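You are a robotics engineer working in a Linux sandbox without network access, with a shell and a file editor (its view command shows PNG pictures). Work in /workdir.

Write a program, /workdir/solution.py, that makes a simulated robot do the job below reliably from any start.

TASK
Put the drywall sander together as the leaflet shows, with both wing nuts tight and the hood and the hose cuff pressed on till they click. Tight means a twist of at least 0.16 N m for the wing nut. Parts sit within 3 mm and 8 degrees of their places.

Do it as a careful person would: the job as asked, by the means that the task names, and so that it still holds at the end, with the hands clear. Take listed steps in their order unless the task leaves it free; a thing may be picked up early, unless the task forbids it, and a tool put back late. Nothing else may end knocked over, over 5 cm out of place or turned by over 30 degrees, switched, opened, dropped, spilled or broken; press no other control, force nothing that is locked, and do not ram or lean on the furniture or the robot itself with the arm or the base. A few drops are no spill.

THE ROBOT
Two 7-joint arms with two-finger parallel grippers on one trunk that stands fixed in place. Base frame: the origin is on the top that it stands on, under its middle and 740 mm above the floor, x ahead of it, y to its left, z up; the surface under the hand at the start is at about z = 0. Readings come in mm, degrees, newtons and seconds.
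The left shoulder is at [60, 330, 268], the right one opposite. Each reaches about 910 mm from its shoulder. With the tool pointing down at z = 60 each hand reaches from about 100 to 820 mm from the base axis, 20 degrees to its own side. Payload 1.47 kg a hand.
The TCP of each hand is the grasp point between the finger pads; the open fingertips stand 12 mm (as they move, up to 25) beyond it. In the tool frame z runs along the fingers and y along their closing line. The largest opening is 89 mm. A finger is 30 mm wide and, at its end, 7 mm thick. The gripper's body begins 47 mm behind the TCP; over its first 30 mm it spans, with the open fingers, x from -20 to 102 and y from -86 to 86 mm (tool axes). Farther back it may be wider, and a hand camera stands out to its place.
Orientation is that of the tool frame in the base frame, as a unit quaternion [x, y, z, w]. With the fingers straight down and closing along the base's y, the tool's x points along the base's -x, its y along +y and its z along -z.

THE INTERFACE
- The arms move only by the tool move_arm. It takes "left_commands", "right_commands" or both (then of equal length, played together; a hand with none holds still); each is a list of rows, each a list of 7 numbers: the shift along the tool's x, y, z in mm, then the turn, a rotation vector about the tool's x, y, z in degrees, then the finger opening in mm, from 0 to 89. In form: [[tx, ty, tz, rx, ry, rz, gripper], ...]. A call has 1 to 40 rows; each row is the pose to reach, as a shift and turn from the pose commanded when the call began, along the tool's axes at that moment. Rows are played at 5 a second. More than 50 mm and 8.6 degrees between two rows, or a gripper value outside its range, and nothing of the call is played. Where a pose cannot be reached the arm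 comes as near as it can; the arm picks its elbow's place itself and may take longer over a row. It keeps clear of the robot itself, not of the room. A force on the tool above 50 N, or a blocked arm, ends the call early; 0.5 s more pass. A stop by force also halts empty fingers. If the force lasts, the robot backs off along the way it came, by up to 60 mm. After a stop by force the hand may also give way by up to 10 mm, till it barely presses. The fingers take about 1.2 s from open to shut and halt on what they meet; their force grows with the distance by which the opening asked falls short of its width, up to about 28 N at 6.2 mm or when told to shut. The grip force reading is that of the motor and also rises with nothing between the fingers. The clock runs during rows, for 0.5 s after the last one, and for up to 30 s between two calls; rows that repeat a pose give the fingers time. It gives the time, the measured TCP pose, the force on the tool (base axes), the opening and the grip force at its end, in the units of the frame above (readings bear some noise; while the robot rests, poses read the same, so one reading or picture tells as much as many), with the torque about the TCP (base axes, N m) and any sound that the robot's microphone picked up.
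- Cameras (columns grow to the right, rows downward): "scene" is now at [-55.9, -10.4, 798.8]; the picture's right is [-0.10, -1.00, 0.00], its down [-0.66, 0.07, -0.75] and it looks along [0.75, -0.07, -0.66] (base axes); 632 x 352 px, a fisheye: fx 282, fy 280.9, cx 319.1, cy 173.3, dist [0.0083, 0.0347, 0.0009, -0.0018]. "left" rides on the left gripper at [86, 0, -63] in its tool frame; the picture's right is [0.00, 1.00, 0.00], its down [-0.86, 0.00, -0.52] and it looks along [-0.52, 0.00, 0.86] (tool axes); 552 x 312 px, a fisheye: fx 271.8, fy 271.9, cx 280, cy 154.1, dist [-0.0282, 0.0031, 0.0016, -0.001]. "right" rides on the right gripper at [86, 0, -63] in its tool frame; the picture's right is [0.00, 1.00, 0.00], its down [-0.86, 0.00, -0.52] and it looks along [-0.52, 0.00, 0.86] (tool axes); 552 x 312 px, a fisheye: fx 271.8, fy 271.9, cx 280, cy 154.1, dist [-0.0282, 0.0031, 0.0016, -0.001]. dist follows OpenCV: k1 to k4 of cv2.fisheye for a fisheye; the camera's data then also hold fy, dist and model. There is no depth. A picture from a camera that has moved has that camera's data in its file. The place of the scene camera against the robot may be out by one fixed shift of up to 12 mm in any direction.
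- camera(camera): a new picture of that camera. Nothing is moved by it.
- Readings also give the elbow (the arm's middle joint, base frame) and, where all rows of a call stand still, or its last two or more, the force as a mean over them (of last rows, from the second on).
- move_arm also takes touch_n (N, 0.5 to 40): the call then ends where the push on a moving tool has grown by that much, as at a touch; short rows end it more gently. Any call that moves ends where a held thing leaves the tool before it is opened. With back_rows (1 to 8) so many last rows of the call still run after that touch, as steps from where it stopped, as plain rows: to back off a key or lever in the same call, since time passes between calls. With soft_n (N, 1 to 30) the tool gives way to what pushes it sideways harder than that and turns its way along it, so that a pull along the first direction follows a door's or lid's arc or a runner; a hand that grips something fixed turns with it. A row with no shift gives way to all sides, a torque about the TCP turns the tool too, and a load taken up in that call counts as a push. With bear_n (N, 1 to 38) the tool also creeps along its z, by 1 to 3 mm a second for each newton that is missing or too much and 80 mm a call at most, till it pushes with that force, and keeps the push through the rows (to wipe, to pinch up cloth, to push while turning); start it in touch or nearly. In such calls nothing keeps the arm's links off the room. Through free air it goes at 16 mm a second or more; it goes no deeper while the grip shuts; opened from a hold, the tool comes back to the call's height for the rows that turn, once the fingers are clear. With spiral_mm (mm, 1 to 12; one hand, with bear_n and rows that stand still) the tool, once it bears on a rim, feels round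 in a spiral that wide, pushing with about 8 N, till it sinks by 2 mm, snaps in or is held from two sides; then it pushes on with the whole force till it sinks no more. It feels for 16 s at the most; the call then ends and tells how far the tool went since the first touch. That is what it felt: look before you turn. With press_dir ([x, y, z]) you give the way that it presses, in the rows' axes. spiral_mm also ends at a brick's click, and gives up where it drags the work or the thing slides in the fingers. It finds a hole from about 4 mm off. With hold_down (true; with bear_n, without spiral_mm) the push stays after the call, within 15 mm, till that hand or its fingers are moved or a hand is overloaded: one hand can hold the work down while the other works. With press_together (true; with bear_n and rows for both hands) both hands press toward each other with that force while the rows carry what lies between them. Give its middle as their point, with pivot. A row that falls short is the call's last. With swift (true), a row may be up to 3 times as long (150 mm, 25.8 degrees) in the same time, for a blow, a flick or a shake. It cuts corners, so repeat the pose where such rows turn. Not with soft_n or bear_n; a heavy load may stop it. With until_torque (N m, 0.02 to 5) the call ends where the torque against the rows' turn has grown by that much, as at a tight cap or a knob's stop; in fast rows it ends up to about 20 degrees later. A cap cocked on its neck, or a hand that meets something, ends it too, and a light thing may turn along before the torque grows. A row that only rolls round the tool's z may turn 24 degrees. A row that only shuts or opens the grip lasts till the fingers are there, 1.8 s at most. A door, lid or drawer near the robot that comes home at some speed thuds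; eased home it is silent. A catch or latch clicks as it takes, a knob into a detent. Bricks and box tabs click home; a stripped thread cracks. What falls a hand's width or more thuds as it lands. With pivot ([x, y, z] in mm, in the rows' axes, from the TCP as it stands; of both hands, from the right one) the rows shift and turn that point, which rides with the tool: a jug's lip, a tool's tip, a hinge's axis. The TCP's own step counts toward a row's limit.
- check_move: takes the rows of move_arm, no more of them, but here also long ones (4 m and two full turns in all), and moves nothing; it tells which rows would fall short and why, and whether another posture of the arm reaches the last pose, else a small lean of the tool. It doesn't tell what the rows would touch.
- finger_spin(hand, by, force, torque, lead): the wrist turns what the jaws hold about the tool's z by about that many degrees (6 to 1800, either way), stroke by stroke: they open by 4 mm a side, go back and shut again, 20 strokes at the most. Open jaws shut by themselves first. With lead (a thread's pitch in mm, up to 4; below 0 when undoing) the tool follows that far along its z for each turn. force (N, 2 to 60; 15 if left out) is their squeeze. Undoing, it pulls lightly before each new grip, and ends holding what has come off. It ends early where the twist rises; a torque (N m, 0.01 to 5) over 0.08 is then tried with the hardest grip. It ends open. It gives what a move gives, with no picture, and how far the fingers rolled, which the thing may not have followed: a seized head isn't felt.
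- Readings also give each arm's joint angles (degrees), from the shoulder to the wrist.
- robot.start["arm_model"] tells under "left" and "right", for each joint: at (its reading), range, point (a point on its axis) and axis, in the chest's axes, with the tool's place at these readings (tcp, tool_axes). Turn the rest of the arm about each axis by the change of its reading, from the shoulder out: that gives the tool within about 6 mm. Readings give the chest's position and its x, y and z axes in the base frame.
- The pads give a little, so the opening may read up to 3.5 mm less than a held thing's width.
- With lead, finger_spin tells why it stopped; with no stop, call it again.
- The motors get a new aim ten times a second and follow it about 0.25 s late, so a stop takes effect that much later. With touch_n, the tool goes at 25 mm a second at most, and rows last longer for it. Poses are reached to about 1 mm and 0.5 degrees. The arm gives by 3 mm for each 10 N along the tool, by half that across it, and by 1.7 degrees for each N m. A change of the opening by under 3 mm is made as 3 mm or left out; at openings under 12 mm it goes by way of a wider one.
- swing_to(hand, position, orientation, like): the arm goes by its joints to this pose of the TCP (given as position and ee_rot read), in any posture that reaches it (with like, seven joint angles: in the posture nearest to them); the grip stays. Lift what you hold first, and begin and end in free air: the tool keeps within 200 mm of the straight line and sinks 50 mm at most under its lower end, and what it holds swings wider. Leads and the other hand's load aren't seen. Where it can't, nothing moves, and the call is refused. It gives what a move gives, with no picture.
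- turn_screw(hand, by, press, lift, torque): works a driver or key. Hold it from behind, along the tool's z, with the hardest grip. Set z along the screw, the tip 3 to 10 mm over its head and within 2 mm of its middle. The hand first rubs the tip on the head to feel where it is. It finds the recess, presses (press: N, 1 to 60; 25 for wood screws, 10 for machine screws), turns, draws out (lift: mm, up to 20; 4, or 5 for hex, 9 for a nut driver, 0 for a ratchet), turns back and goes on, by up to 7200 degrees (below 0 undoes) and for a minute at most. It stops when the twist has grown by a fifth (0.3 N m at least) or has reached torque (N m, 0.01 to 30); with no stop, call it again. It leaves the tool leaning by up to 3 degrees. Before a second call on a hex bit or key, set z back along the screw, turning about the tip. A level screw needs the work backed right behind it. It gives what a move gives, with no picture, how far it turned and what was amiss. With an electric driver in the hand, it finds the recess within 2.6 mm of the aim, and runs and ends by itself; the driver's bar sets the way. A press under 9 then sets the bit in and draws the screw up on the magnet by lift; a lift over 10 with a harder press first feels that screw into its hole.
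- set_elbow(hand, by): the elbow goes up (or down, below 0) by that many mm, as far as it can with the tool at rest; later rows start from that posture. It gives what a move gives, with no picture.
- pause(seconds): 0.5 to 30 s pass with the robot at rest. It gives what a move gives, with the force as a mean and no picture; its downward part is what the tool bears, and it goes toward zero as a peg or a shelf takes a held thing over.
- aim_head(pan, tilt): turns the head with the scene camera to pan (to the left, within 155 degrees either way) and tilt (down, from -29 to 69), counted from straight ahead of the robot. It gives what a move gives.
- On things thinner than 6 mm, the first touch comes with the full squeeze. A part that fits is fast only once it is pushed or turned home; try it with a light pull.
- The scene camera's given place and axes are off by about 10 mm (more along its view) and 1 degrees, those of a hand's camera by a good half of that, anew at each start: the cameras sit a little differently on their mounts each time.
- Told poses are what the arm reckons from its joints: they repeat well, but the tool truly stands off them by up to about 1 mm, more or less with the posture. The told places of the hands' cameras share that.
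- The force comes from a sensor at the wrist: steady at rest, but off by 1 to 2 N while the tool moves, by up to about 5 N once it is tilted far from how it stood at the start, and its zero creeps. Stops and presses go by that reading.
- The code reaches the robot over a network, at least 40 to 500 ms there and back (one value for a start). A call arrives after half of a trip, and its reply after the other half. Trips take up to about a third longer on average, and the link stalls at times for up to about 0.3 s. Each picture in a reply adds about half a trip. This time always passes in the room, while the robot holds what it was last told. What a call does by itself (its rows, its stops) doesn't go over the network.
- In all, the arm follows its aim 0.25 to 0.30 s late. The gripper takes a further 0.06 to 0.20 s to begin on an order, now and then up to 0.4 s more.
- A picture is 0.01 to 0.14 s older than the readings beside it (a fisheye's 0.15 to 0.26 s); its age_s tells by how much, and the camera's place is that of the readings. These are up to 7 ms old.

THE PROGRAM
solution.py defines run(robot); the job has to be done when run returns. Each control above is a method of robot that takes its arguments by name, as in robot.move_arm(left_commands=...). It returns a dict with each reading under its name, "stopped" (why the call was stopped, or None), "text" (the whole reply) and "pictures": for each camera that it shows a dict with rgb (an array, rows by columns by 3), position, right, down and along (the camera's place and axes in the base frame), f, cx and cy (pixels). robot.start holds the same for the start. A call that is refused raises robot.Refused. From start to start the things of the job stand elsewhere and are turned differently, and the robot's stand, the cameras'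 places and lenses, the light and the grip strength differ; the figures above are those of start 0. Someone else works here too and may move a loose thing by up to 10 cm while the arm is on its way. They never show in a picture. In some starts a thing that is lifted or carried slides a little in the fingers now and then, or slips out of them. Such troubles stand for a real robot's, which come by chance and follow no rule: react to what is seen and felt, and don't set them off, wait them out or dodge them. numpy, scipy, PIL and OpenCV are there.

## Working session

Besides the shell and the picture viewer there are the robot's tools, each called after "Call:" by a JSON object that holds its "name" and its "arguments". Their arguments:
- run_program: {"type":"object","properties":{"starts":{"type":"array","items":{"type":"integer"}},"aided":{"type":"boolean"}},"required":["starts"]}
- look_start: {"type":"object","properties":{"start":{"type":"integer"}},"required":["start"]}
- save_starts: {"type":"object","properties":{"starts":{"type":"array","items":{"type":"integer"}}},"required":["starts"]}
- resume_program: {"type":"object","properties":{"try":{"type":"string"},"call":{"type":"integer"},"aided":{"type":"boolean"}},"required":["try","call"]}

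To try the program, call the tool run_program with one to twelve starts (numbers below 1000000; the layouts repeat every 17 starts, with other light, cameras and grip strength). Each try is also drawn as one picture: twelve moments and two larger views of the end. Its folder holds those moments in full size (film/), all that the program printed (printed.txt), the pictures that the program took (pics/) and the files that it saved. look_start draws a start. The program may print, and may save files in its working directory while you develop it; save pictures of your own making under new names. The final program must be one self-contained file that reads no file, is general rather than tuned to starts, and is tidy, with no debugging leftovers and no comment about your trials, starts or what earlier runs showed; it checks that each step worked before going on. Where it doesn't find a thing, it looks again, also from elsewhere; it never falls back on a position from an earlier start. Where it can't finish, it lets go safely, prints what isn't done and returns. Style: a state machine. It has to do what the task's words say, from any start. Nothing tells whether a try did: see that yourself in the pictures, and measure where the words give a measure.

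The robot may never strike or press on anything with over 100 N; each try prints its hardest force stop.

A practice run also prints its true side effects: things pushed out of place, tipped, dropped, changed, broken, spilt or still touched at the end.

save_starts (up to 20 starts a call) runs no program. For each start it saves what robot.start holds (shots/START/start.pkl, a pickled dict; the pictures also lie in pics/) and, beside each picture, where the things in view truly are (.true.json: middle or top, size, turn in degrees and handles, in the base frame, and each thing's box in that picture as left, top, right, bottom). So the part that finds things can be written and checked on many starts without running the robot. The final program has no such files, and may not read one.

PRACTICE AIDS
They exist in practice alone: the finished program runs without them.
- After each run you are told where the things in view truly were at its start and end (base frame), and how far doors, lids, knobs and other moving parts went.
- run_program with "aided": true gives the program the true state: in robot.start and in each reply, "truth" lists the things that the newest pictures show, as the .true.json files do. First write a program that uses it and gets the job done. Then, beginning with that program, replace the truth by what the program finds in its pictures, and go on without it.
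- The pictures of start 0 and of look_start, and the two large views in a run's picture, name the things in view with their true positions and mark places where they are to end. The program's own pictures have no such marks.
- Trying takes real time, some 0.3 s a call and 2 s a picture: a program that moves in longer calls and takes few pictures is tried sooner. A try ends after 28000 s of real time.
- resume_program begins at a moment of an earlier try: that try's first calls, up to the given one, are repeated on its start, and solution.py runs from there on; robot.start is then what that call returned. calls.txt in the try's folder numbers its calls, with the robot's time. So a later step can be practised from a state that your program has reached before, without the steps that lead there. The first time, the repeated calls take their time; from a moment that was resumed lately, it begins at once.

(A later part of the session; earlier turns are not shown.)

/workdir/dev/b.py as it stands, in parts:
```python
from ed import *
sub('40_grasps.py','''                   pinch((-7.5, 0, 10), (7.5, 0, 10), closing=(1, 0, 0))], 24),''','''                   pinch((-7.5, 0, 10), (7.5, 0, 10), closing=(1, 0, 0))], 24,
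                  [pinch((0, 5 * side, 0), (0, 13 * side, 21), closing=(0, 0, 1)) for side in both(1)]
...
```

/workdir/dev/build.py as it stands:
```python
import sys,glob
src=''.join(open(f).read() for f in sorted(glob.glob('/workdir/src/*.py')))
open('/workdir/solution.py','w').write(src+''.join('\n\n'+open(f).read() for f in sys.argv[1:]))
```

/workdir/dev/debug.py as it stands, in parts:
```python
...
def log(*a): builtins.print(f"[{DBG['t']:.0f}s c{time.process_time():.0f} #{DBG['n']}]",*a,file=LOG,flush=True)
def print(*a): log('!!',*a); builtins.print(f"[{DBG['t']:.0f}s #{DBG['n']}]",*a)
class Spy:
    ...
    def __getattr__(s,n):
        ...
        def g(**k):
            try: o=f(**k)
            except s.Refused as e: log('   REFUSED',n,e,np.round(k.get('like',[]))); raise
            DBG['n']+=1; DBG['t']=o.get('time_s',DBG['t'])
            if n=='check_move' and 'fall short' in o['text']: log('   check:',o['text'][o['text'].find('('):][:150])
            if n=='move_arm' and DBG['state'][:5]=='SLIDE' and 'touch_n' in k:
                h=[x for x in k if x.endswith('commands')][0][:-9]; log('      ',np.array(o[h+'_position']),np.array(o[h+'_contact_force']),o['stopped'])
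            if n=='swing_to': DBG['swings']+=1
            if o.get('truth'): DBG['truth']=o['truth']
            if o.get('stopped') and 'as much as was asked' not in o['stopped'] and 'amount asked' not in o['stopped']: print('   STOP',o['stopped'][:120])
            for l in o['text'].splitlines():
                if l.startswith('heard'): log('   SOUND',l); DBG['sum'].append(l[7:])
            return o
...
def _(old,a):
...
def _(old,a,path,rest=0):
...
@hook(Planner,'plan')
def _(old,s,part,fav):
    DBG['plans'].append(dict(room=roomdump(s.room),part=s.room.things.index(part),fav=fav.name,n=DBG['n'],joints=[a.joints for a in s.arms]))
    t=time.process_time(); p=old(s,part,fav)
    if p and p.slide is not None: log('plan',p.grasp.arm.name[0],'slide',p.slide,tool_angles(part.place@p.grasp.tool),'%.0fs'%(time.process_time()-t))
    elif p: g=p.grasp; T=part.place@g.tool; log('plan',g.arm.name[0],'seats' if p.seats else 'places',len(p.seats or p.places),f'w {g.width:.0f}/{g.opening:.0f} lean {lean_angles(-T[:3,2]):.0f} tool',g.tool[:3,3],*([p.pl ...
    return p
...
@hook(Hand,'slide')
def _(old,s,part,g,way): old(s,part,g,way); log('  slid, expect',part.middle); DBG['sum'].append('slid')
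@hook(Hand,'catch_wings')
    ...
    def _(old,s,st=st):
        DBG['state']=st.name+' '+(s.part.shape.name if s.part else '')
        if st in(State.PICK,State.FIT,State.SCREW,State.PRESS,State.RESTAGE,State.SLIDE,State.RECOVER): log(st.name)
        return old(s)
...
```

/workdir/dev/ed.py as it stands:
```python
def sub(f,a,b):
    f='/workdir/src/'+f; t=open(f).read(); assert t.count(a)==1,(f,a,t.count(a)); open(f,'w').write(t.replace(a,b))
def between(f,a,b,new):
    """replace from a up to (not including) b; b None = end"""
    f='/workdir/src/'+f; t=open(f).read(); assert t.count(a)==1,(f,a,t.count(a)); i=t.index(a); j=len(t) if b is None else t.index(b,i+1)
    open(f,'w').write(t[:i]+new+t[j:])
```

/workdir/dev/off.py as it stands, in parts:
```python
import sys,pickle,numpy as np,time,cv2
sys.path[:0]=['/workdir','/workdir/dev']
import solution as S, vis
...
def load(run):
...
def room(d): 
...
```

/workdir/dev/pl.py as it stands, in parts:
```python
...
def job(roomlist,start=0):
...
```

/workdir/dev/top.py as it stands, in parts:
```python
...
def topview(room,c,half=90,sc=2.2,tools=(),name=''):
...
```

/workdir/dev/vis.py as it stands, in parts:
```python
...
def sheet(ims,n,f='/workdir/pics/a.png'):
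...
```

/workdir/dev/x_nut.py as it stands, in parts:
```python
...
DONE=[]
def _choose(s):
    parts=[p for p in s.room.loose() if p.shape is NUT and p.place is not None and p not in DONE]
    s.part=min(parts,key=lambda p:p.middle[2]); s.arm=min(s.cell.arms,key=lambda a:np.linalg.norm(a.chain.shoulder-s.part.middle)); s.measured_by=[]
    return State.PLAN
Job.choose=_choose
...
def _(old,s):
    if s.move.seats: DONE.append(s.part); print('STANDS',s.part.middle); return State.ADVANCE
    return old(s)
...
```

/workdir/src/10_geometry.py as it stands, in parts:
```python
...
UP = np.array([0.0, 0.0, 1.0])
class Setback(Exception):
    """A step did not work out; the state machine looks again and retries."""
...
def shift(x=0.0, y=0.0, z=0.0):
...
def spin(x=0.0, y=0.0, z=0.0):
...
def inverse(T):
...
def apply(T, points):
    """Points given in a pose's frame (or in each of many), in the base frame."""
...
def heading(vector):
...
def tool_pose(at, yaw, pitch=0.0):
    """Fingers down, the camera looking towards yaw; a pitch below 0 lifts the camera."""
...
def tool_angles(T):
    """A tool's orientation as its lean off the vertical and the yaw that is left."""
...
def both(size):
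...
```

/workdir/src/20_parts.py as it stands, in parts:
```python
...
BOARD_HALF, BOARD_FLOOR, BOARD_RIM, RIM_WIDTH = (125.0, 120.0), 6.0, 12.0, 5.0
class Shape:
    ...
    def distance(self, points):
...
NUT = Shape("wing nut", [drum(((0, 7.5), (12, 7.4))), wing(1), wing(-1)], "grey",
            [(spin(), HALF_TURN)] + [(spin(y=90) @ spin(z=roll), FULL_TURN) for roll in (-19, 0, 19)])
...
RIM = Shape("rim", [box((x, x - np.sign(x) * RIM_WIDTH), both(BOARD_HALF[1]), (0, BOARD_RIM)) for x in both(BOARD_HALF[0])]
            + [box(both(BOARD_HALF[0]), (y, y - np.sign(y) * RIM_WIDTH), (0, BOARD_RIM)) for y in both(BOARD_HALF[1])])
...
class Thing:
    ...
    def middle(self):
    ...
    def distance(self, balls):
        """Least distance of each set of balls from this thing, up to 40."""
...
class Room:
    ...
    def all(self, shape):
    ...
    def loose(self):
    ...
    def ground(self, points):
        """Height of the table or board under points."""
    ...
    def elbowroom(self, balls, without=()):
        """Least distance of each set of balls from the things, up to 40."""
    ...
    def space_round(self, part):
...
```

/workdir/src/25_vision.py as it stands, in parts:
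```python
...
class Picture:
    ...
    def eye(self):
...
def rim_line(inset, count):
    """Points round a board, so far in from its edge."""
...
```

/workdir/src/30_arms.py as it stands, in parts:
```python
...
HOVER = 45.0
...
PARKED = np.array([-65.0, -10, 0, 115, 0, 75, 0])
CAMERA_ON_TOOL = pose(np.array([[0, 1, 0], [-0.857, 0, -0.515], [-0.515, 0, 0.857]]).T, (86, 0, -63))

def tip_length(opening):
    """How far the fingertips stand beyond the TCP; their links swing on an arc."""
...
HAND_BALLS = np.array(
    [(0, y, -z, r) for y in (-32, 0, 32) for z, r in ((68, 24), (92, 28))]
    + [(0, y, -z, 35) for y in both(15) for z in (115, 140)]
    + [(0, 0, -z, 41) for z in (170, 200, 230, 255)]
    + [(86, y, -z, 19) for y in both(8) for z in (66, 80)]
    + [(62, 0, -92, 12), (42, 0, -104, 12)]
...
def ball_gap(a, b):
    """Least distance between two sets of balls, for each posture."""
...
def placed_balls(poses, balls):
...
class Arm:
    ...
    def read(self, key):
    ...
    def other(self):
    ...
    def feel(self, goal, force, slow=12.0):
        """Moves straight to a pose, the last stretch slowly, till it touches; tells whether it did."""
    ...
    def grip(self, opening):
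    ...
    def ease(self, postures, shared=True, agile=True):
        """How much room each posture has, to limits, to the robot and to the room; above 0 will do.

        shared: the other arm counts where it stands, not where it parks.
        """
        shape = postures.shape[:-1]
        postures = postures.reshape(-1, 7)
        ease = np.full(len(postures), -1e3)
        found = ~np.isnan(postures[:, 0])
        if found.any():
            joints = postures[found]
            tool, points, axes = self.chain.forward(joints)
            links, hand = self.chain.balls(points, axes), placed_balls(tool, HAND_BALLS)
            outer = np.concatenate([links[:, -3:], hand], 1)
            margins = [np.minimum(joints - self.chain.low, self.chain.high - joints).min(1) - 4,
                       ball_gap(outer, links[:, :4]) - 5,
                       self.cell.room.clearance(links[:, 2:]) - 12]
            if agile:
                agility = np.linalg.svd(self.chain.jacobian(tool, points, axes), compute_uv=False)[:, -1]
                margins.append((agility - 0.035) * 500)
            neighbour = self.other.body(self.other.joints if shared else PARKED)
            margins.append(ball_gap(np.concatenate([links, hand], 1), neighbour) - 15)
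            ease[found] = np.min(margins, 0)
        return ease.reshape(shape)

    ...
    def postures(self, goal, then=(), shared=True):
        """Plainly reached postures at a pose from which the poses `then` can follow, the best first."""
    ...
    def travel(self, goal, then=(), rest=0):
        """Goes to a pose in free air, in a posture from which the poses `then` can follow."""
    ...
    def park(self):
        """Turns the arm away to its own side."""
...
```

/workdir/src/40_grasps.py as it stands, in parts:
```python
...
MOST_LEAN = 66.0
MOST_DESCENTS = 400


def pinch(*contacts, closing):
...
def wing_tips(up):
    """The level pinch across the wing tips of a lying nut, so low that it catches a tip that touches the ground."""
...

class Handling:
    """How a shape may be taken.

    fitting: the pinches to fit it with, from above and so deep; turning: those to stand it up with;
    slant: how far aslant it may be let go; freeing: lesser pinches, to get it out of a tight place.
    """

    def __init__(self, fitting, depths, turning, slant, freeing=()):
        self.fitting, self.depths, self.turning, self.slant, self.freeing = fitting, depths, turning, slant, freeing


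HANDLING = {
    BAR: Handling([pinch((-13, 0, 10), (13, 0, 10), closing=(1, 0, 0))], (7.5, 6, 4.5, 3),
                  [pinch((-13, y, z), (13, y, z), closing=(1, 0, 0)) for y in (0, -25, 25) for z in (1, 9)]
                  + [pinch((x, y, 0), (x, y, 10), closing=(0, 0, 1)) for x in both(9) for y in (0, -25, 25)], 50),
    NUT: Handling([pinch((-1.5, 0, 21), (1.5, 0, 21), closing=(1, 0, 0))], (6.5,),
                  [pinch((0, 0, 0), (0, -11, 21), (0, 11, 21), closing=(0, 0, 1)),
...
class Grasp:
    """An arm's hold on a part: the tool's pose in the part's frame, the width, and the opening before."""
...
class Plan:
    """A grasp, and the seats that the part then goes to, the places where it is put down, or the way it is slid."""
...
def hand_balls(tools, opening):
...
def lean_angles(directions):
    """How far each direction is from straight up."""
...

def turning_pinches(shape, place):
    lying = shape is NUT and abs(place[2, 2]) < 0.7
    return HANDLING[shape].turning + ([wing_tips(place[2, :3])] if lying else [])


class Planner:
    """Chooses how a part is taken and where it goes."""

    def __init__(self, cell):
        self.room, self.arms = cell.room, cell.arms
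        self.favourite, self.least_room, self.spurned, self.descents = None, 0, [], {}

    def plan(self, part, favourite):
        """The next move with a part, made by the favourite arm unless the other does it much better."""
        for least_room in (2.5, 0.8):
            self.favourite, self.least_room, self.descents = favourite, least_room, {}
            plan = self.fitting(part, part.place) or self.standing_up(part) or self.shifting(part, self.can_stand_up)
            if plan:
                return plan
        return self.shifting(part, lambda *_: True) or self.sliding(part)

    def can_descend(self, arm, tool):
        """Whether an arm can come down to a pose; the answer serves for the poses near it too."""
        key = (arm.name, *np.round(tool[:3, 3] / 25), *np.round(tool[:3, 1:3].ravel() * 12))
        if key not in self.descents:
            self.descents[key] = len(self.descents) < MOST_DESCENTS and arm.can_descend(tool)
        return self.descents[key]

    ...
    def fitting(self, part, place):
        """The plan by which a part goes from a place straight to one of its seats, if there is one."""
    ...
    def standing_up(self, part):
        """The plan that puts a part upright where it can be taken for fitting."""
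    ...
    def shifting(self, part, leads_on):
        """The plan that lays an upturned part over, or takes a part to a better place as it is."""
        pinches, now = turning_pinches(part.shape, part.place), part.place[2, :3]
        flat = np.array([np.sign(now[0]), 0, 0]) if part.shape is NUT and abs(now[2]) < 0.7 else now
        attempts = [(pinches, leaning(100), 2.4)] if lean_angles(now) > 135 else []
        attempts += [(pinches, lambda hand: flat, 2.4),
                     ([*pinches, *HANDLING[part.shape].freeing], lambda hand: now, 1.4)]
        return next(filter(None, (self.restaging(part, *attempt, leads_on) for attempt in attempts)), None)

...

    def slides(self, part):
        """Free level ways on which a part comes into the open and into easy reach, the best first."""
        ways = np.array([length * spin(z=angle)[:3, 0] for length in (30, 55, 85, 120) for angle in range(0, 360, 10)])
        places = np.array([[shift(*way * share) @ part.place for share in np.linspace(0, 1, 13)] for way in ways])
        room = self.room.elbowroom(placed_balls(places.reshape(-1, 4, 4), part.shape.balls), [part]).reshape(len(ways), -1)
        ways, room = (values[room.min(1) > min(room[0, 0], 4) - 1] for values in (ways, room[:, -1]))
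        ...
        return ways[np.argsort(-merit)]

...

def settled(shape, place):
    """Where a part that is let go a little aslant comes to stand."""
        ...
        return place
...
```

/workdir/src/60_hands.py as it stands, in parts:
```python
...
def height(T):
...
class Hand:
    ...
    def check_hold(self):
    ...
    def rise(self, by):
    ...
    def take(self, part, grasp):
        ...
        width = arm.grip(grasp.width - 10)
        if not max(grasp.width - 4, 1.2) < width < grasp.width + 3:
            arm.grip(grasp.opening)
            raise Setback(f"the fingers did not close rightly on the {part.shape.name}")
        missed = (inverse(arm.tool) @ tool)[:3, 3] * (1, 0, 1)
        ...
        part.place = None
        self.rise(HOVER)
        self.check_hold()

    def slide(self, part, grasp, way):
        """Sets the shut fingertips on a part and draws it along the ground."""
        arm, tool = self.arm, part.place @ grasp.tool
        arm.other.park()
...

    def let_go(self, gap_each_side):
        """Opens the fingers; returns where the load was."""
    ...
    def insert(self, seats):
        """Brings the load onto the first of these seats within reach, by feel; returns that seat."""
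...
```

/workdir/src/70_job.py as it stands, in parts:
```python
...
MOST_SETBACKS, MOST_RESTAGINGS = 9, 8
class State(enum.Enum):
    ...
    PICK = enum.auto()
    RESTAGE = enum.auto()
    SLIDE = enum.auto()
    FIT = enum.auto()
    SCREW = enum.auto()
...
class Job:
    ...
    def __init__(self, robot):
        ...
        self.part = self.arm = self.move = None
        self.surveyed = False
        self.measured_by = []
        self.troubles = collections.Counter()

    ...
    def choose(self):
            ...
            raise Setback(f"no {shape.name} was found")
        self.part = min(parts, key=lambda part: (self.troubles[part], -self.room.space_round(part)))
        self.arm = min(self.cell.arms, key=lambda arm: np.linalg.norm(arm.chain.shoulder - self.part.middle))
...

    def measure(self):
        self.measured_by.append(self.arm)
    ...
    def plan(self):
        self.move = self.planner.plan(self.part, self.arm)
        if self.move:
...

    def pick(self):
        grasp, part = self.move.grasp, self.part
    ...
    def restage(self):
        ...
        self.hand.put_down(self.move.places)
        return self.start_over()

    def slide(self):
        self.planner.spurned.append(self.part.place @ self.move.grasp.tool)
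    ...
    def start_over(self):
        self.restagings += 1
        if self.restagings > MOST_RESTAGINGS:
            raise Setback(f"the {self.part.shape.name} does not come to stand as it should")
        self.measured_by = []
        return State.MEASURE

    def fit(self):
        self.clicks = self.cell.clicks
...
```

```bash
cd /workdir && export OMP_NUM_THREADS=1 && cat > /tmp/e3.py <<'E'
import sys; sys.path.insert(0,'/workdir/dev')
from ed import *
# keep-out
sub('30_arms.py','''            margins.append(ball_gap(np.concatenate([links, hand], 1), neighbour) - 15)
''','''            margins.append(ball_gap(np.concatenate([links, hand], 1), neighbour) - 28)
            for arm in self.cell.arms:
                pads = apply(tool, [(0, y, 0) for y in both(20)]) - arm.chain.shoulder * (1, 1, 0) - BASE_GUARD[:3]
                pads[..., 2] = np.maximum(pads[..., 2], 0)
                margins.append(2 * (np.linalg.norm(pads, axis=-1).min(1) - BASE_GUARD[3]))
''')
sub('30_arms.py','''CAMERA_ON_TOOL =''','''BASE_GUARD = np.array([12.0, 0, 85, 89])
CAMERA_ON_TOOL =''')
# pinches
sub('40_grasps.py','''class Handling:''','''def diagonals(up):
    """The level pinches from the foot of a lying nut to either of its wing tips."""
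    across = np.cross(up, UP) / np.linalg.norm(np.cross(up, UP))
    pinches = []
    for side in both(1):
        closing = (np.cross(across, up) + side * across) / np.sqrt(2)
        reach = NUT.corners @ closing
        contacts = np.array([NUT.corners[np.abs(reach - end) < 0.8].mean(0) for end in (reach.min(), reach.max())])
        sunk = np.maximum((NUT.corners @ up).min() + 3.1 - contacts @ up, 0)
        pinches.append(pinch(*contacts + np.outer(sunk, up), closing=closing))
    return pinches


class Handling:''')
between('40_grasps.py','def turning_pinches','class Planner','''def lies(shape, place):
    return shape is NUT and abs(place[2, 2]) < 0.7


def turning_pinches(shape, place):
    return HANDLING[shape].turning + ([wing_tips(place[2, :3])] if lies(shape, place) else [])


def freeing_pinches(shape, place):
    lesser = diagonals(place[2, :3]) if lies(shape, place) else []
    return [*turning_pinches(shape, place), *HANDLING[shape].freeing, *lesser]


''')
between('40_grasps.py','    def plan(self, part, favourite)','    def can_descend','''    def plan(self, part, favourite, fit=True):
        """The next move with a part, made by the favourite arm unless the other does it much better.

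        fit: whether it may go to its seat, or is only to be taken out of the way.
        """
        for least_room in (2.5, 0.8):
            self.favourite, self.least_room, self.descents = favourite, least_room, {}
            plan = ((fit and self.fitting(part, part.place)) or self.standing_up(part)
                    or self.shifting(part, self.can_stand_up))
            if plan:
                return plan
        return self.shifting(part, lambda *_: True)

''')
sub('40_grasps.py','''if part.shape is NUT and abs(now[2]) < 0.7 else now''','''if lies(part.shape, part.place) else now''')
sub('40_grasps.py','''        attempts += [(pinches, lambda hand: flat, 2.4),
                     ([*pinches, *HANDLING[part.shape].freeing], lambda hand: now, 1.4)]
''','''        attempts += [(pinches, lambda hand: flat, 2.4), (freeing_pinches(part.shape, part.place), lambda hand: now, 1.9)]
''')
between('40_grasps.py','    def slides(self, part)','def settled','''    def neighbours(self, part):
        """The loose parts that crowd a part, and the rims that it lies outside of; the nearest first."""
        balls = placed_balls(part.place, part.shape.balls)[None]
        things = [other for other in self.room.loose() if other is not part and other.place is not None]
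        things += self.room.all(RIM) if self.room.ground(part.middle) == 0 else []
        return sorted((thing for thing in things if thing.distance(balls)[0] < 35), key=lambda thing: thing.distance(balls)[0])

    def sliding(self, rim, part):
        """The plan that draws a board away from a part, with the shut fingertips inside its far rim."""
        beside = apply(inverse(rim.place), part.middle)[:2]
        axis = np.argmax(np.abs(beside) - BOARD_HALF)
        frame = rim.place @ spin(z=heading(-np.sign(beside) * np.eye(2)[axis]))
        way = BOARD_SLIDE * frame[:3, 0]
        outside = [thing for thing in self.room.things if thing.place is not None and self.room.ground(thing.middle) == 0]
        outline = shift(*way) @ rim.place
        if min(thing.distance(placed_balls(outline, np.c_[rim_line(0, 20), np.ones(80)])[None]) for thing in outside) < 4:
            return None
        for aside, yaw, arm in itertools.product(sorted(range(-60, 61, 15), key=abs), both(90), self.arms):
            tool = frame @ tool_pose((BOARD_HALF[axis] - RIM_WIDTH - 12, aside, BOARD_FLOOR + 1.5 + tip_length(0)), yaw)
            end = shift(*way) @ tool
            if (self.room.elbowroom(hand_balls([tool], 0), [rim]).min() > 5
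                    and self.room.elbowroom(placed_balls([end], HAND_BALLS)).min() > 15
                    and arm.postures(shift(z=HOVER) @ tool, [tool, end], shared=False)[1].max(initial=0) > 0.3):
                return Plan(Grasp(arm, inverse(rim.place) @ tool, 0, 0), slide=way)
        return None


''')
sub('40_grasps.py','MOST_DESCENTS = 400\n','MOST_DESCENTS = 400\nBOARD_SLIDE = 40.0\n')
between('60_hands.py','    def slide(self','    def let_go','''    def slide(self, rim, grasp, way):
        """Sets the shut fingertips down inside a board's rim and draws the board along by it."""
        arm, tool = self.arm, rim.place @ grasp.tool
        arm.other.park()
        arm.grip(0)
        arm.travel(shift(z=HOVER) @ tool, then=[tool, shift(*way) @ tool], rest=1)
        arm.feel(shift(z=-4) @ tool, 4, slow=12)
        if height(arm.tool) > height(tool) + 1.5:
            raise Setback("the fingertips met something on their way into the board")
        self.rise(1.5)
        arm.move(shift(*way) @ arm.commanded, step=3, pressing=True, touch_n=20)
        arm.move(shift(*-0.08 * way) @ arm.commanded)
        self.rise(HOVER)

''')
sub('60_hands.py','''        if not max(grasp.width - 4, 1.2) < width < grasp.width + 3:
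            arm.grip(grasp.opening)
''','''        as_meant = max(grasp.width - 4, 1.2) < width < grasp.width + 3
        if not as_meant and part.shape is NUT:
            width = arm.grip(0)
        if not as_meant and (part.shape is not NUT or width < 10):
            arm.grip(grasp.opening)
''')
sub('60_hands.py','''        self.rise(HOVER)
        self.check_hold()

    def slide''','''        self.rise(HOVER)
        self.check_hold()
        if not as_meant:
            raise Setback(f"the {part.shape.name} lies askew in the fingers")

    def slide''')
sub('70_job.py','''    RESTAGE = enum.auto()
    SLIDE = enum.auto()
''','''    RESTAGE = enum.auto()
    MAKE_ROOM = enum.auto()
''')
sub('70_job.py','''        self.surveyed = False
        self.measured_by = []
        self.troubles''','''        self.surveyed = self.in_the_way = self.board_drawn = False
        self.measured_by = []
        self.troubles''')
between('70_job.py','''        self.part = min(parts, key''','    def measure(self)','''        return self.turn_to(min(parts, key=lambda part: (self.troubles[part], -self.room.space_round(part))))

    def turn_to(self, part, in_the_way=False):
        self.part, self.in_the_way, self.measured_by = part, in_the_way, []
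        self.arm = min(self.cell.arms, key=lambda arm: np.linalg.norm(arm.chain.shoulder - part.middle))
        return State.PLAN

''')
between('70_job.py','''        self.move = self.planner.plan(''','    def pick(self)','''        self.move = self.planner.plan(self.part, self.arm, fit=not self.in_the_way)
        if self.move:
            self.arm = self.move.grasp.arm
        elif self.measured_by:
            return State.MAKE_ROOM
        return State.PICK if self.arm in self.measured_by else State.MEASURE

    def make_room(self):
        """Clears the way to a part that cannot be taken: moves a part beside it, or draws the board aside a little."""
        for thing in [] if self.in_the_way else self.planner.neighbours(self.part):
            if thing.shape is not RIM:
                if self.planner.plan(thing, self.arm, fit=False):
                    return self.turn_to(thing, in_the_way=True)
            elif not self.board_drawn:
                move = self.planner.sliding(thing, self.part)
                if move:
                    self.hands[move.grasp.arm].slide(thing, move.grasp, move.slide)
                    self.board_drawn = True
                    return State.SURVEY
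        raise Setback(f"no way to take the {self.part.shape.name}")

''')
between('70_job.py','''        return self.start_over()

    def slide''','    def fit(self)','''        self.restagings += 1
        if self.restagings > MOST_RESTAGINGS:
            raise Setback(f"the {self.part.shape.name} does not come to stand as it should")
        self.measured_by = []
        return State.CHOOSE if self.in_the_way else State.MEASURE

''')
t=open('/workdir/dev/debug.py').read()
t=t.replace("def _(old,s,part,fav):","def _(old,s,part,fav,fit=True):").replace("p=old(s,part,fav)","p=old(s,part,fav,fit)").replace("State.SLIDE","State.MAKE_ROOM").replace("DBG['state'][:5]=='SLIDE'","DBG['state'][:4]=='MAKE'")
t=t.replace("""    if p and p.slide is not None: log('plan',p.grasp.arm.name[0],'slide',p.slide,tool_angles(part.place@p.grasp.tool),'%.0fs'%(time.process_time()-t))
    elif p:""","""    if not p: log('plan none',part.shape.name,'%.0fs'%(time.process_time()-t))
    else:""")
t=t.replace("log('  slid, expect',part.middle)","log('  slid',way)")
open('/workdir/dev/debug.py','w').write(t)
E
python3 /tmp/e3.py && python3 dev/build.py && cat > dev/hard2.py <<'E'
from top import *
ims=[]
def show(j,n,run):
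    t=time.process_time(); q=j.planner.plan(n,j.cell.arms[1]); t=time.process_time()-t
    if not q: print('  none %.0fs'%t); return None
    T=n.place@q.grasp.tool; print('  ',q.grasp.arm.name,'w',q.grasp.width,q.grasp.opening,'lean %.0f'%S.lean_angles(-T[:3,2]),'room',j.planner.least_room,'tilt %.0f'%S.lean_angles(q.places[0][:3,2]),'%.0fs'%t)
    ims.append(topview(j.room,n.middle,half=90,sc=2,name=run,tools=[(T,q.grasp.opening)])); return q
for run in sys.argv[1:]:
    d=load(run); j=job(d['plans'][-1]['room'])
    for n in j.room.all(S.NUT):
        if n.seat is not None or n.place is None: continue
        print(run,n.middle,[t.shape.name for t in j.planner.neighbours(n)])
        show(j,n,run)
        for t in j.planner.neighbours(n):
            if t.shape is S.RIM:
                m=j.planner.sliding(t,n); print('  slide',m and (m.grasp.arm.name,m.slide,(t.place@m.grasp.tool)[:3,3]))
                if m:
                    on=[x for x in j.room.things if x.place is not None and np.linalg.norm((x.middle-t.middle)[:2])<175 and j.room.ground(x.middle)>0]
                    for x in on: x.place=S.shift(*m.slide*0.88)@x.place
                    show(j,n,run+' slid')
vis.sheet(ims,4)
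E
cd dev && python3 hard2.py 041_start2 041_start3 041_start7 041_start10 041_start16
```

```text
041_start2 [ 216.  -281.6   13.5] ['hose cuff', 'wing nut']
  none 3s
041_start2 [ 177.1 -320.     8.3] ['rim', 'hose cuff', 'wing nut']
  none 1s
  slide ('left', array([39.9,  2.8,  0. ]), array([ 409.6, -262.9,   31.8]))
   right w 31.5 47.5 lean 36 room 2.5 tilt 89 2s
041_start3 [ 120.3 -211.     7.9] ['rim']
  none 1s
  slide ('left', array([40. ,  1.9,  0. ]), array([ 359.2, -144. ,   31.8]))
   right w 21.0 37.0 lean 24 room 2.5 tilt 88 2s
041_start7 [ 128.  -470.1   10.2] ['rim']
  none 3s
  slide ('right', array([39.7,  4.7,  0. ]), array([ 357.1, -393. ,   31.8]))
   right w 30.8 46.8 lean 24 room 2.5 tilt 90 3s
041_start10 [ 177.5 -203.7    8.8] ['rim']
   right w 31.5 47.5 lean 30 room 2.5 tilt 82 2s
  slide None
041_start16 [ 130.4 -267.     9.5] ['rim']
  none 1s
  slide None
```

```bash
cd /workdir/dev && export OMP_NUM_THREADS=1 && cat > t1.py <<'E'
from top import *
ims=[]
for run in sys.argv[1:]:
    d=load(run); j=job(d['plans'][-1]['room'])
    rim=min(j.room.all(S.RIM),key=lambda r:r.middle[1])
    for t in j.room.things:
        if t.place is not None and j.room.ground(t.middle)==0: print(run,t.shape.name,[int(t.distance(S.placed_balls(S.shift(x)@rim.place,np.c_[S.rim_line(0,20),np.ones(80)])[None])[0]) for x in (0,20,30,40)],end=' | ')
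    L=j.room.all(S.LEAFLET)[0]; print(L.place[:3,3])
    ims.append(topview(j.room,(280,-100),half=300,sc=0.8,name=run))
vis.sheet(ims,3)
E
python3 t1.py 041_start10 041_start16 041_start3
```

```text
041_start10 column [40, 40, 40, 40] | 041_start10 space of the panel lift [40, 40, 40, 40] | 041_start10 arm base [40, 40, 40, 40] | 041_start10 arm base [40, 40, 40, 40] | 041_start10 plate [0, 0, 0, 0] | 041_start10 clamp bar [40, 40, 40, 40] | 041_start10 wing nut [8, 20, 27, 36] | 041_start10 leaflet [40, 34, 25, 16] | [489.4 135.    0. ]
041_start16 column [40, 40, 40, 40] | 041_start16 space of the panel lift [40, 40, 40, 40] | 041_start16 arm base [40, 40, 40, 40] | 041_start16 arm base [20, 39, 40, 40] | 041_start16 plate [39, 40, 40, 40] | 041_start16 clamp bar [40, 40, 40, 40] | 041_start16 clamp bar [40, 40, 40, 40] | 041_start16 wing nut [40, 40, 40, 40] | 041_start16 wing nut [2, 21, 30, 39] | 041_start16 leaflet [35, 17, 9, 0] | [408.7  76.3   0. ]
041_start3 column [40, 40, 40, 40] | 041_start3 space of the panel lift [40, 40, 40, 40] | 041_start3 arm base [40, 40, 40, 40] | 041_start3 arm base [37, 40, 40, 40] | 041_start3 plate [40, 40, 40, 40] | 041_start3 clamp bar [40, 40, 40, 40] | 041_start3 clamp bar [40, 40, 40, 40] | 041_start3 wing nut [40, 40, 40, 40] | 041_start3 wing nut [10, 22, 31, 40] | 041_start3 leaflet [40, 32, 23, 15] | [415.9 106.7   0. ]
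```

View /workdir/runs/042_start16/film/00_0s.png

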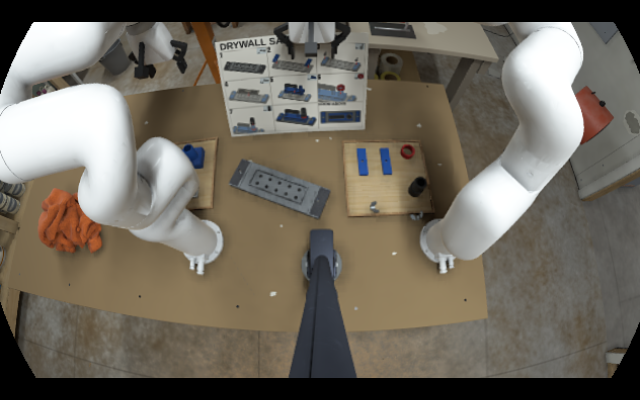

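```bash
cd /workdir && export OMP_NUM_THREADS=1 && cat > /tmp/e4.py <<'E'
import sys; sys.path.insert(0,'/workdir/dev')
from ed import *
between('40_grasps.py','        way = BOARD_SLIDE * frame','        for aside, yaw, arm','''        outlines = placed_balls([shift(*length * frame[:3, 0]) @ rim.place for length in (0, *BOARD_SLIDES)],
                                np.c_[rim_line(0, 20), np.ones(80)])
        room = np.array([thing.distance(outlines) for thing in self.room.things
                         if thing.place is not None and self.room.ground(thing.middle) == 0])
        free = np.all(room[:, 1:] > np.minimum(room[:, :1] - 0.5, 3), 0)
        if not free.any():
            return None
        way = (BOARD_SLIDES[free.argmax()] + 5) * frame[:3, 0]
''')
sub('40_grasps.py','BOARD_SLIDE = 40.0','BOARD_SLIDES = (35, 30, 25, 20)')
E
python3 /tmp/e4.py && python3 dev/build.py && cd dev && python3 hard2.py 041_start2 041_start3 041_start7 041_start16; cd ..; python3 - <<'E'
t=open('/workdir/dev/x_nut.py').read()
t=t.replace("s.part=min(parts,key=lambda p:p.middle[2]); s.arm=min(s.cell.arms,key=lambda a:np.linalg.norm(a.chain.shoulder-s.part.middle)); s.measured_by=[]\n    return State.PLAN","return s.turn_to(min(parts,key=lambda p:p.middle[2]))")
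t=t.replace("DONE.append(s.part)","DONE.append(s.part.middle)").replace("p not in DONE","all(np.linalg.norm(p.middle-x)>10 for x in DONE)")
open('/workdir/dev/x_nut.py','w').write(t)
E
cat dev/x_nut.py
```

```text
041_start2 [ 216.  -281.6   13.5] ['hose cuff', 'wing nut']
  none 3s
041_start2 [ 177.1 -320.     8.3] ['rim', 'hose cuff', 'wing nut']
  none 1s
  slide ('left', array([39.9,  2.8,  0. ]), array([ 409.6, -262.9,   31.8]))
   right w 31.5 47.5 lean 36 room 2.5 tilt 89 2s
041_start3 [ 120.3 -211.     7.9] ['rim']
  none 1s
  slide ('left', array([40. ,  1.9,  0. ]), array([ 359.2, -144. ,   31.8]))
   right w 21.0 37.0 lean 24 room 2.5 tilt 88 2s
041_start7 [ 128.  -470.1   10.2] ['rim']
  none 3s
  slide ('right', array([39.7,  4.7,  0. ]), array([ 357.1, -393. ,   31.8]))
   right w 30.8 46.8 lean 24 room 2.5 tilt 90 3s
041_start16 [ 130.4 -267.     9.5] ['rim']
  none 1s
  slide ('left', array([40. ,  1.3,  0. ]), array([ 361.8, -187. ,   31.8]))
   right w 31.0 47.0 lean 36 room 0.8 tilt 88 3s
# only stand the nuts up, the one on the table first
STEPS=(NUT,NUT)
DONE=[]
def _choose(s):
    parts=[p for p in s.room.loose() if p.shape is NUT and p.place is not None and all(np.linalg.norm(p.middle-x)>10 for x in DONE)]
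    return s.turn_to(min(parts,key=lambda p:p.middle[2]))
Job.choose=_choose
@hook(Job,'pick')
def _(old,s):
    if s.move.seats: DONE.append(s.part.middle); print('STANDS',s.part.middle); return State.ADVANCE
    return old(s)
MAXSB=4
```

View /workdir/pics/a.png

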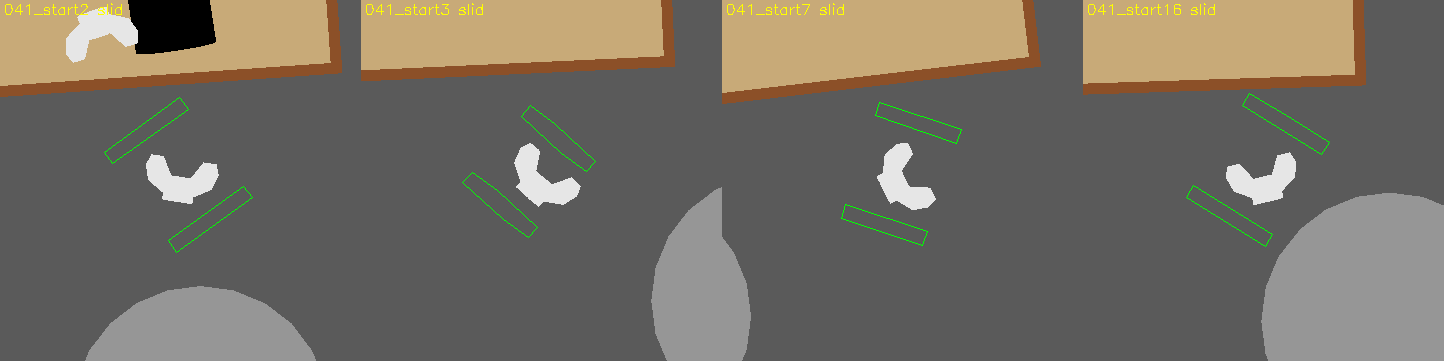

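```bash
cd /workdir && python3 dev/build.py dev/debug.py dev/x_nut.py
```

```text
(no output)
```

Call:
{"name": "run_program", "arguments": {"starts": [2,3,7,10,16], "aided": true}}

```text
start 2: the program ran to its end; ended at 466 s after 271 calls; force stops 0; side effects: none; picture: runs/044_start2/film.png
truly, at the start (base frame, mm): sander plate middle [271.0, 117.0, 17.0], turned -170.0 degrees; clamp bar middle [361.0, -193.0, 11.0], turned 175.0 degrees; dust grid middle [258.0, 317.0, 17.0], turned -111.0 degrees; clamp bar middle [351.0, -267.0, 11.0], turned -86.0 degrees; suction ring middle [280.0, -207.0, 15.0], turned -134.0 degrees; wing nut middle [177.0, -320.0, 8.0], turned -118.0 degrees; sander hood middle [357.0, 361.0, 46.0], turned -86.0 degrees; wing nut middle [216.0, -283.0, 14.0], turned -162.0 degrees; hose cuff middle [248.0, -357.0, 26.0], turned 18.0 degrees; sander leaflet middle [582.0, 30.0, 133.0], turned -89.0 degrees; sander hood board middle [313.0, 358.0, 6.0], turned -86.0 degrees; sander parts board middle [306.0, -270.0, 6.0], turned -86.0 degrees; finishing trowel middle [820.0, -300.0, 174.0], turned -90.0 degrees
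truly, at the end (base frame, mm): sander plate middle [271.0, 117.0, 17.0], turned -170.0 degrees; clamp bar middle [392.0, -191.0, 11.0], turned 177.0 degrees; dust grid middle [258.0, 317.0, 17.0], turned -111.0 degrees; clamp bar middle [385.0, -265.0, 11.0], turned -85.0 degrees; suction ring middle [312.0, -207.0, 15.0], turned -132.0 degrees; wing nut middle [266.0, -331.0, 17.0], turned -170.0 degrees; sander hood middle [357.0, 361.0, 46.0], turned -86.0 degrees; wing nut middle [294.0, -275.0, 17.0], turned 76.0 degrees; hose cuff middle [354.0, -330.0, 26.0], turned -18.0 degrees; orange crew t-shirt middle [142.0, 793.0, 44.0], its own corners (two of the hem, then the upper outer ends) [[48.0, 785.0, 3.0], [152.0, 812.0, 2.0], [61.0, 664.0, 12.0], [73.0, 852.0, 1.0]], the middle of its top edge [252.0, 761.0, 4.0], 12% lying open
[243s #148]    STOP stopped in row 1 (right hand): the held thing left the tool; the commanded pose is now the measured one
[246s #150] pick: the wing nut lies askew in the fingers
[288s #175] STANDS [ 265.  -329.9   16.5]
[318s #191] pick: the wing nut lies askew in the fingers
[456s #268] STANDS [ 293.6 -274.    16.5]
[459s #269] the sander is assembled
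[466s #271] cpu 51 swings 9 slid

start 3: the program ran to its end; ended at 453 s after 275 calls; force stops 0; side effects: none; picture: runs/044_start3/film.png
truly, at the start (base frame, mm): sander plate middle [292.0, 183.0, 17.0], turned 69.0 degrees; clamp bar middle [297.0, -78.0, 11.0], turned -87.0 degrees; dust grid middle [200.0, 475.0, 17.0], turned -90.0 degrees; clamp bar middle [301.0, -148.0, 11.0], turned -87.0 degrees; suction ring middle [270.0, -212.0, 15.0], turned -109.0 degrees; wing nut middle [121.0, -211.0, 8.0], turned -145.0 degrees; sander hood middle [316.0, 441.0, 32.0], turned 88.0 degrees; wing nut middle [195.0, -118.0, 14.0], turned -149.0 degrees; hose cuff middle [209.0, -227.0, 36.0], turned -87.0 degrees; sander leaflet middle [515.0, 114.0, 133.0], turned -85.0 degrees; sander hood board middle [260.0, 475.0, 6.0], turned -90.0 degrees; sander parts board middle [256.0, -150.0, 6.0], turned -87.0 degrees
truly, at the end (base frame, mm): sander plate middle [292.0, 183.0, 17.0], turned 69.0 degrees; clamp bar middle [330.0, -77.0, 11.0], turned -86.0 degrees; dust grid middle [200.0, 475.0, 17.0], turned -90.0 degrees; clamp bar middle [335.0, -147.0, 11.0], turned -86.0 degrees; suction ring middle [307.0, -212.0, 15.0], turned -108.0 degrees; wing nut middle [333.0, 548.0, 17.0], turned 85.0 degrees; sander hood middle [316.0, 441.0, 32.0], turned 88.0 degrees; wing nut middle [235.0, -78.0, 17.0], turned 121.0 degrees; hose cuff middle [246.0, -228.0, 36.0], turned -86.0 degrees; orange crew t-shirt middle [92.0, 893.0, 44.0], its own corners (two of the hem, then the upper outer ends) [[-2.0, 885.0, 3.0], [103.0, 912.0, 2.0], [12.0, 764.0, 12.0], [24.0, 952.0, 1.0]], the middle of its top edge [202.0, 861.0, 4.0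], 12% lying open; sander hood board middle [260.0, 475.0, 6.0], turned -90.0 degrees
[249s #158] pick: the wing nut lies askew in the fingers
[330s #206] STANDS [234.2 -78.1  16.5]
[448s #272] STANDS [332.4 547.6  16.5]
[450s #273] the sander is assembled
[453s #275] cpu 60 swings 25 slid

start 7: the program ran to its end; ended at 705 s after 422 calls; force stops 0; side effects: none; picture: runs/044_start7/film.png
truly, at the start (base frame, mm): sander plate middle [222.0, -103.0, 17.0], turned -89.0 degrees; clamp bar middle [226.0, -338.0, 11.0], turned -104.0 degrees; dust grid middle [200.0, 225.0, 17.0], turned -90.0 degrees; clamp bar middle [298.0, -399.0, 11.0], turned -83.0 degrees; suction ring middle [317.0, -472.0, 15.0], turned -83.0 degrees; wing nut middle [130.0, -469.0, 9.0], turned -174.0 degrees; sander hood middle [305.0, 225.0, 46.0], turned -90.0 degrees; wing nut middle [194.0, -422.0, 14.0], turned -140.0 degrees; hose cuff middle [212.0, -485.0, 36.0], turned -83.0 degrees; sander leaflet middle [515.0, -96.0, 133.0], turned -89.0 degrees
truly, at the end (base frame, mm): sander plate middle [222.0, -103.0, 17.0], turned -89.0 degrees; clamp bar middle [260.0, -337.0, 11.0], turned -102.0 degrees; dust grid middle [200.0, 225.0, 17.0], turned -90.0 degrees; clamp bar middle [334.0, -396.0, 11.0], turned -82.0 degrees; suction ring middle [354.0, -469.0, 15.0], turned -82.0 degrees; wing nut middle [336.0, -302.0, 17.0], turned -144.0 degrees; sander hood middle [305.0, 225.0, 46.0], turned -90.0 degrees; wing nut middle [297.0, -454.0, 13.0], turned -90.0 degrees; hose cuff middle [249.0, -487.0, 36.0], turned -89.0 degrees; orange crew t-shirt middle [92.0, 643.0, 44.0], its own corners (two of the hem, then the upper outer ends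) [[-2.0, 635.0, 3.0], [102.0, 662.0, 2.0], [11.0, 514.0, 12.0], [23.0, 702.0, 1.0]], the middle of its top edge [202.0, 611.0, 4.0], 12% lying open; sander parts board middle [290.0, -402.0, 6.0], turned -82.0 degrees
[230s #143]    STOP stopped in row 1 (right hand): the held thing left the tool; the commanded pose is now the measured one
[232s #145] pick: the wing nut lies askew in the fingers
[507s #300]    STOP stopped in row 3 (right hand): the held thing left the tool; the commanded pose is now the measured one
[507s #300] pick: the wing nut slipped out of the fingers
[648s #388] restage: the wing nut does not come to stand as it should
[700s #419] restage: the wing nut does not come to stand as it should
[700s #419] not done: wing nut, wing nut
[705s #422] cpu 68 swings 19 slid

start 10: the program ran to its end; ended at 400 s after 225 calls; force stops 0; side effects: none; picture: runs/044_start10/film.png
truly, at the start (base frame, mm): sander plate middle [277.0, 172.0, 17.0], turned -142.0 degrees; clamp bar middle [341.0, -40.0, 11.0], turned 81.0 degrees; dust grid middle [261.0, 511.0, 17.0], turned -87.0 degrees; clamp bar middle [296.0, -133.0, 11.0], turned -123.0 degrees; suction ring middle [328.0, -215.0, 15.0], turned 25.0 degrees; wing nut middle [178.0, -206.0, 9.0], turned 156.0 degrees; sander hood middle [366.0, 516.0, 46.0], turned -87.0 degrees; wing nut middle [166.0, -133.0, 8.0], turned 133.0 degrees; hose cuff middle [260.0, -210.0, 36.0], turned -90.0 degrees; sander hood board middle [321.0, 514.0, 6.0], turned -87.0 degrees; sander leaflet middle [584.0, 133.0, 133.0], turned -90.0 degrees; sander parts board middle [310.0, -135.0, 6.0], turned -90.0 degrees
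truly, at the end (base frame, mm): sander plate middle [277.0, 172.0, 17.0], turned -142.0 degrees; clamp bar middle [341.0, -40.0, 11.0], turned 81.0 degrees; clamp bar middle [296.0, -133.0, 11.0], turned -123.0 degrees; suction ring middle [328.0, -215.0, 15.0], turned 25.0 degrees; wing nut middle [360.0, -103.0, 17.0], turned 60.0 degrees; sander hood middle [366.0, 516.0, 46.0], turned -87.0 degrees; wing nut middle [238.0, -54.0, 17.0], turned 72.0 degrees; hose cuff middle [260.0, -210.0, 36.0], turned -90.0 degrees; orange crew t-shirt middle [142.0, 893.0, 44.0], its own corners (two of the hem, then the upper outer ends) [[48.0, 885.0, 3.0], [153.0, 912.0, 2.0], [62.0, 764.0, 12.0], [74.0, 952.0, 1.0]], the middle of its top edge [252.0, 861.0, 4.0], 12% lying open; sander hood board middle [321.0, 514.0, 6.0], turned -87.0 degrees
[229s #138] STANDS [237.1 -52.6  16.5]
[278s #162]    STOP stopped in row 3 (right hand): the held thing left the tool; the commanded pose is now the measured one
[278s #162] restage: the right arm did not arrive: stopped in row 3 (right hand): the held thing left the tool; the commanded pose is now the measured one
[390s #222] STANDS [ 359.5 -102.4   16.5]
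[394s #223] the sander is assembled
[400s #225] cpu 38 swings 15

start 16: the program ran to its end; ended at 270 s after 171 calls; force stops 0; side effects: none; picture: runs/044_start16/film.png
truly, at the start (base frame, mm): sander plate middle [221.0, 121.0, 17.0], turned 68.0 degrees; clamp bar middle [300.0, -120.0, 11.0], turned -88.0 degrees; dust grid middle [208.0, 438.0, 17.0], turned -85.0 degrees; clamp bar middle [302.0, -190.0, 11.0], turned -88.0 degrees; suction ring middle [335.0, -261.0, 15.0], turned 129.0 degrees; wing nut middle [132.0, -266.0, 9.0], turned 131.0 degrees; sander hood middle [312.0, 447.0, 46.0], turned -85.0 degrees; wing nut middle [158.0, -143.0, 13.0], turned 6.0 degrees; hose cuff middle [210.0, -268.0, 36.0], turned -88.0 degrees; sander leaflet middle [505.0, 78.0, 133.0], turned -87.0 degrees; sander hood board middle [267.0, 443.0, 6.0], turned -85.0 degrees; sander parts board middle [257.0, -191.0, 6.0], turned -88.0 degrees; finishing trowel middle [770.0, -250.0, 174.0], turned -90.0 degrees
truly, at the end (base frame, mm): sander plate middle [221.0, 121.0, 17.0], turned 68.0 degrees; clamp bar middle [331.0, -120.0, 11.0], turned -86.0 degrees; dust grid middle [208.0, 438.0, 17.0], turned -85.0 degrees; clamp bar middle [336.0, -189.0, 11.0], turned -87.0 degrees; suction ring middle [370.0, -260.0, 15.0], turned 130.0 degrees; wing nut middle [133.0, -267.0, 7.0], turned 108.0 degrees; sander hood middle [312.0, 447.0, 46.0], turned -85.0 degrees; wing nut middle [191.0, -147.0, 13.0], turned 8.0 degrees; hose cuff middle [245.0, -269.0, 36.0], turned -87.0 degrees; orange crew t-shirt middle [92.0, 843.0, 44.0], its own corners (two of the hem, then the upper outer ends) [[-2.0, 835.0, 3.0], [103.0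, 862.0, 2.0], [12.0, 714.0, 12.0], [23.0, 902.0, 1.0]], the middle of its top edge [202.0, 811.0, 4.0], 12% lying open; sander hood board middle [267.0, 443.0, 6.0], turned -85.0 degrees
[224s #147] make_room: no way to take the wing nut
[237s #154] make_room: no way to take the wing nut
[249s #161] make_room: no way to take the wing nut
[260s #168] make_room: no way to take the wing nut
[260s #168] not done: wing nut, wing nut
[270s #171] cpu 54 swings 13 slid
```

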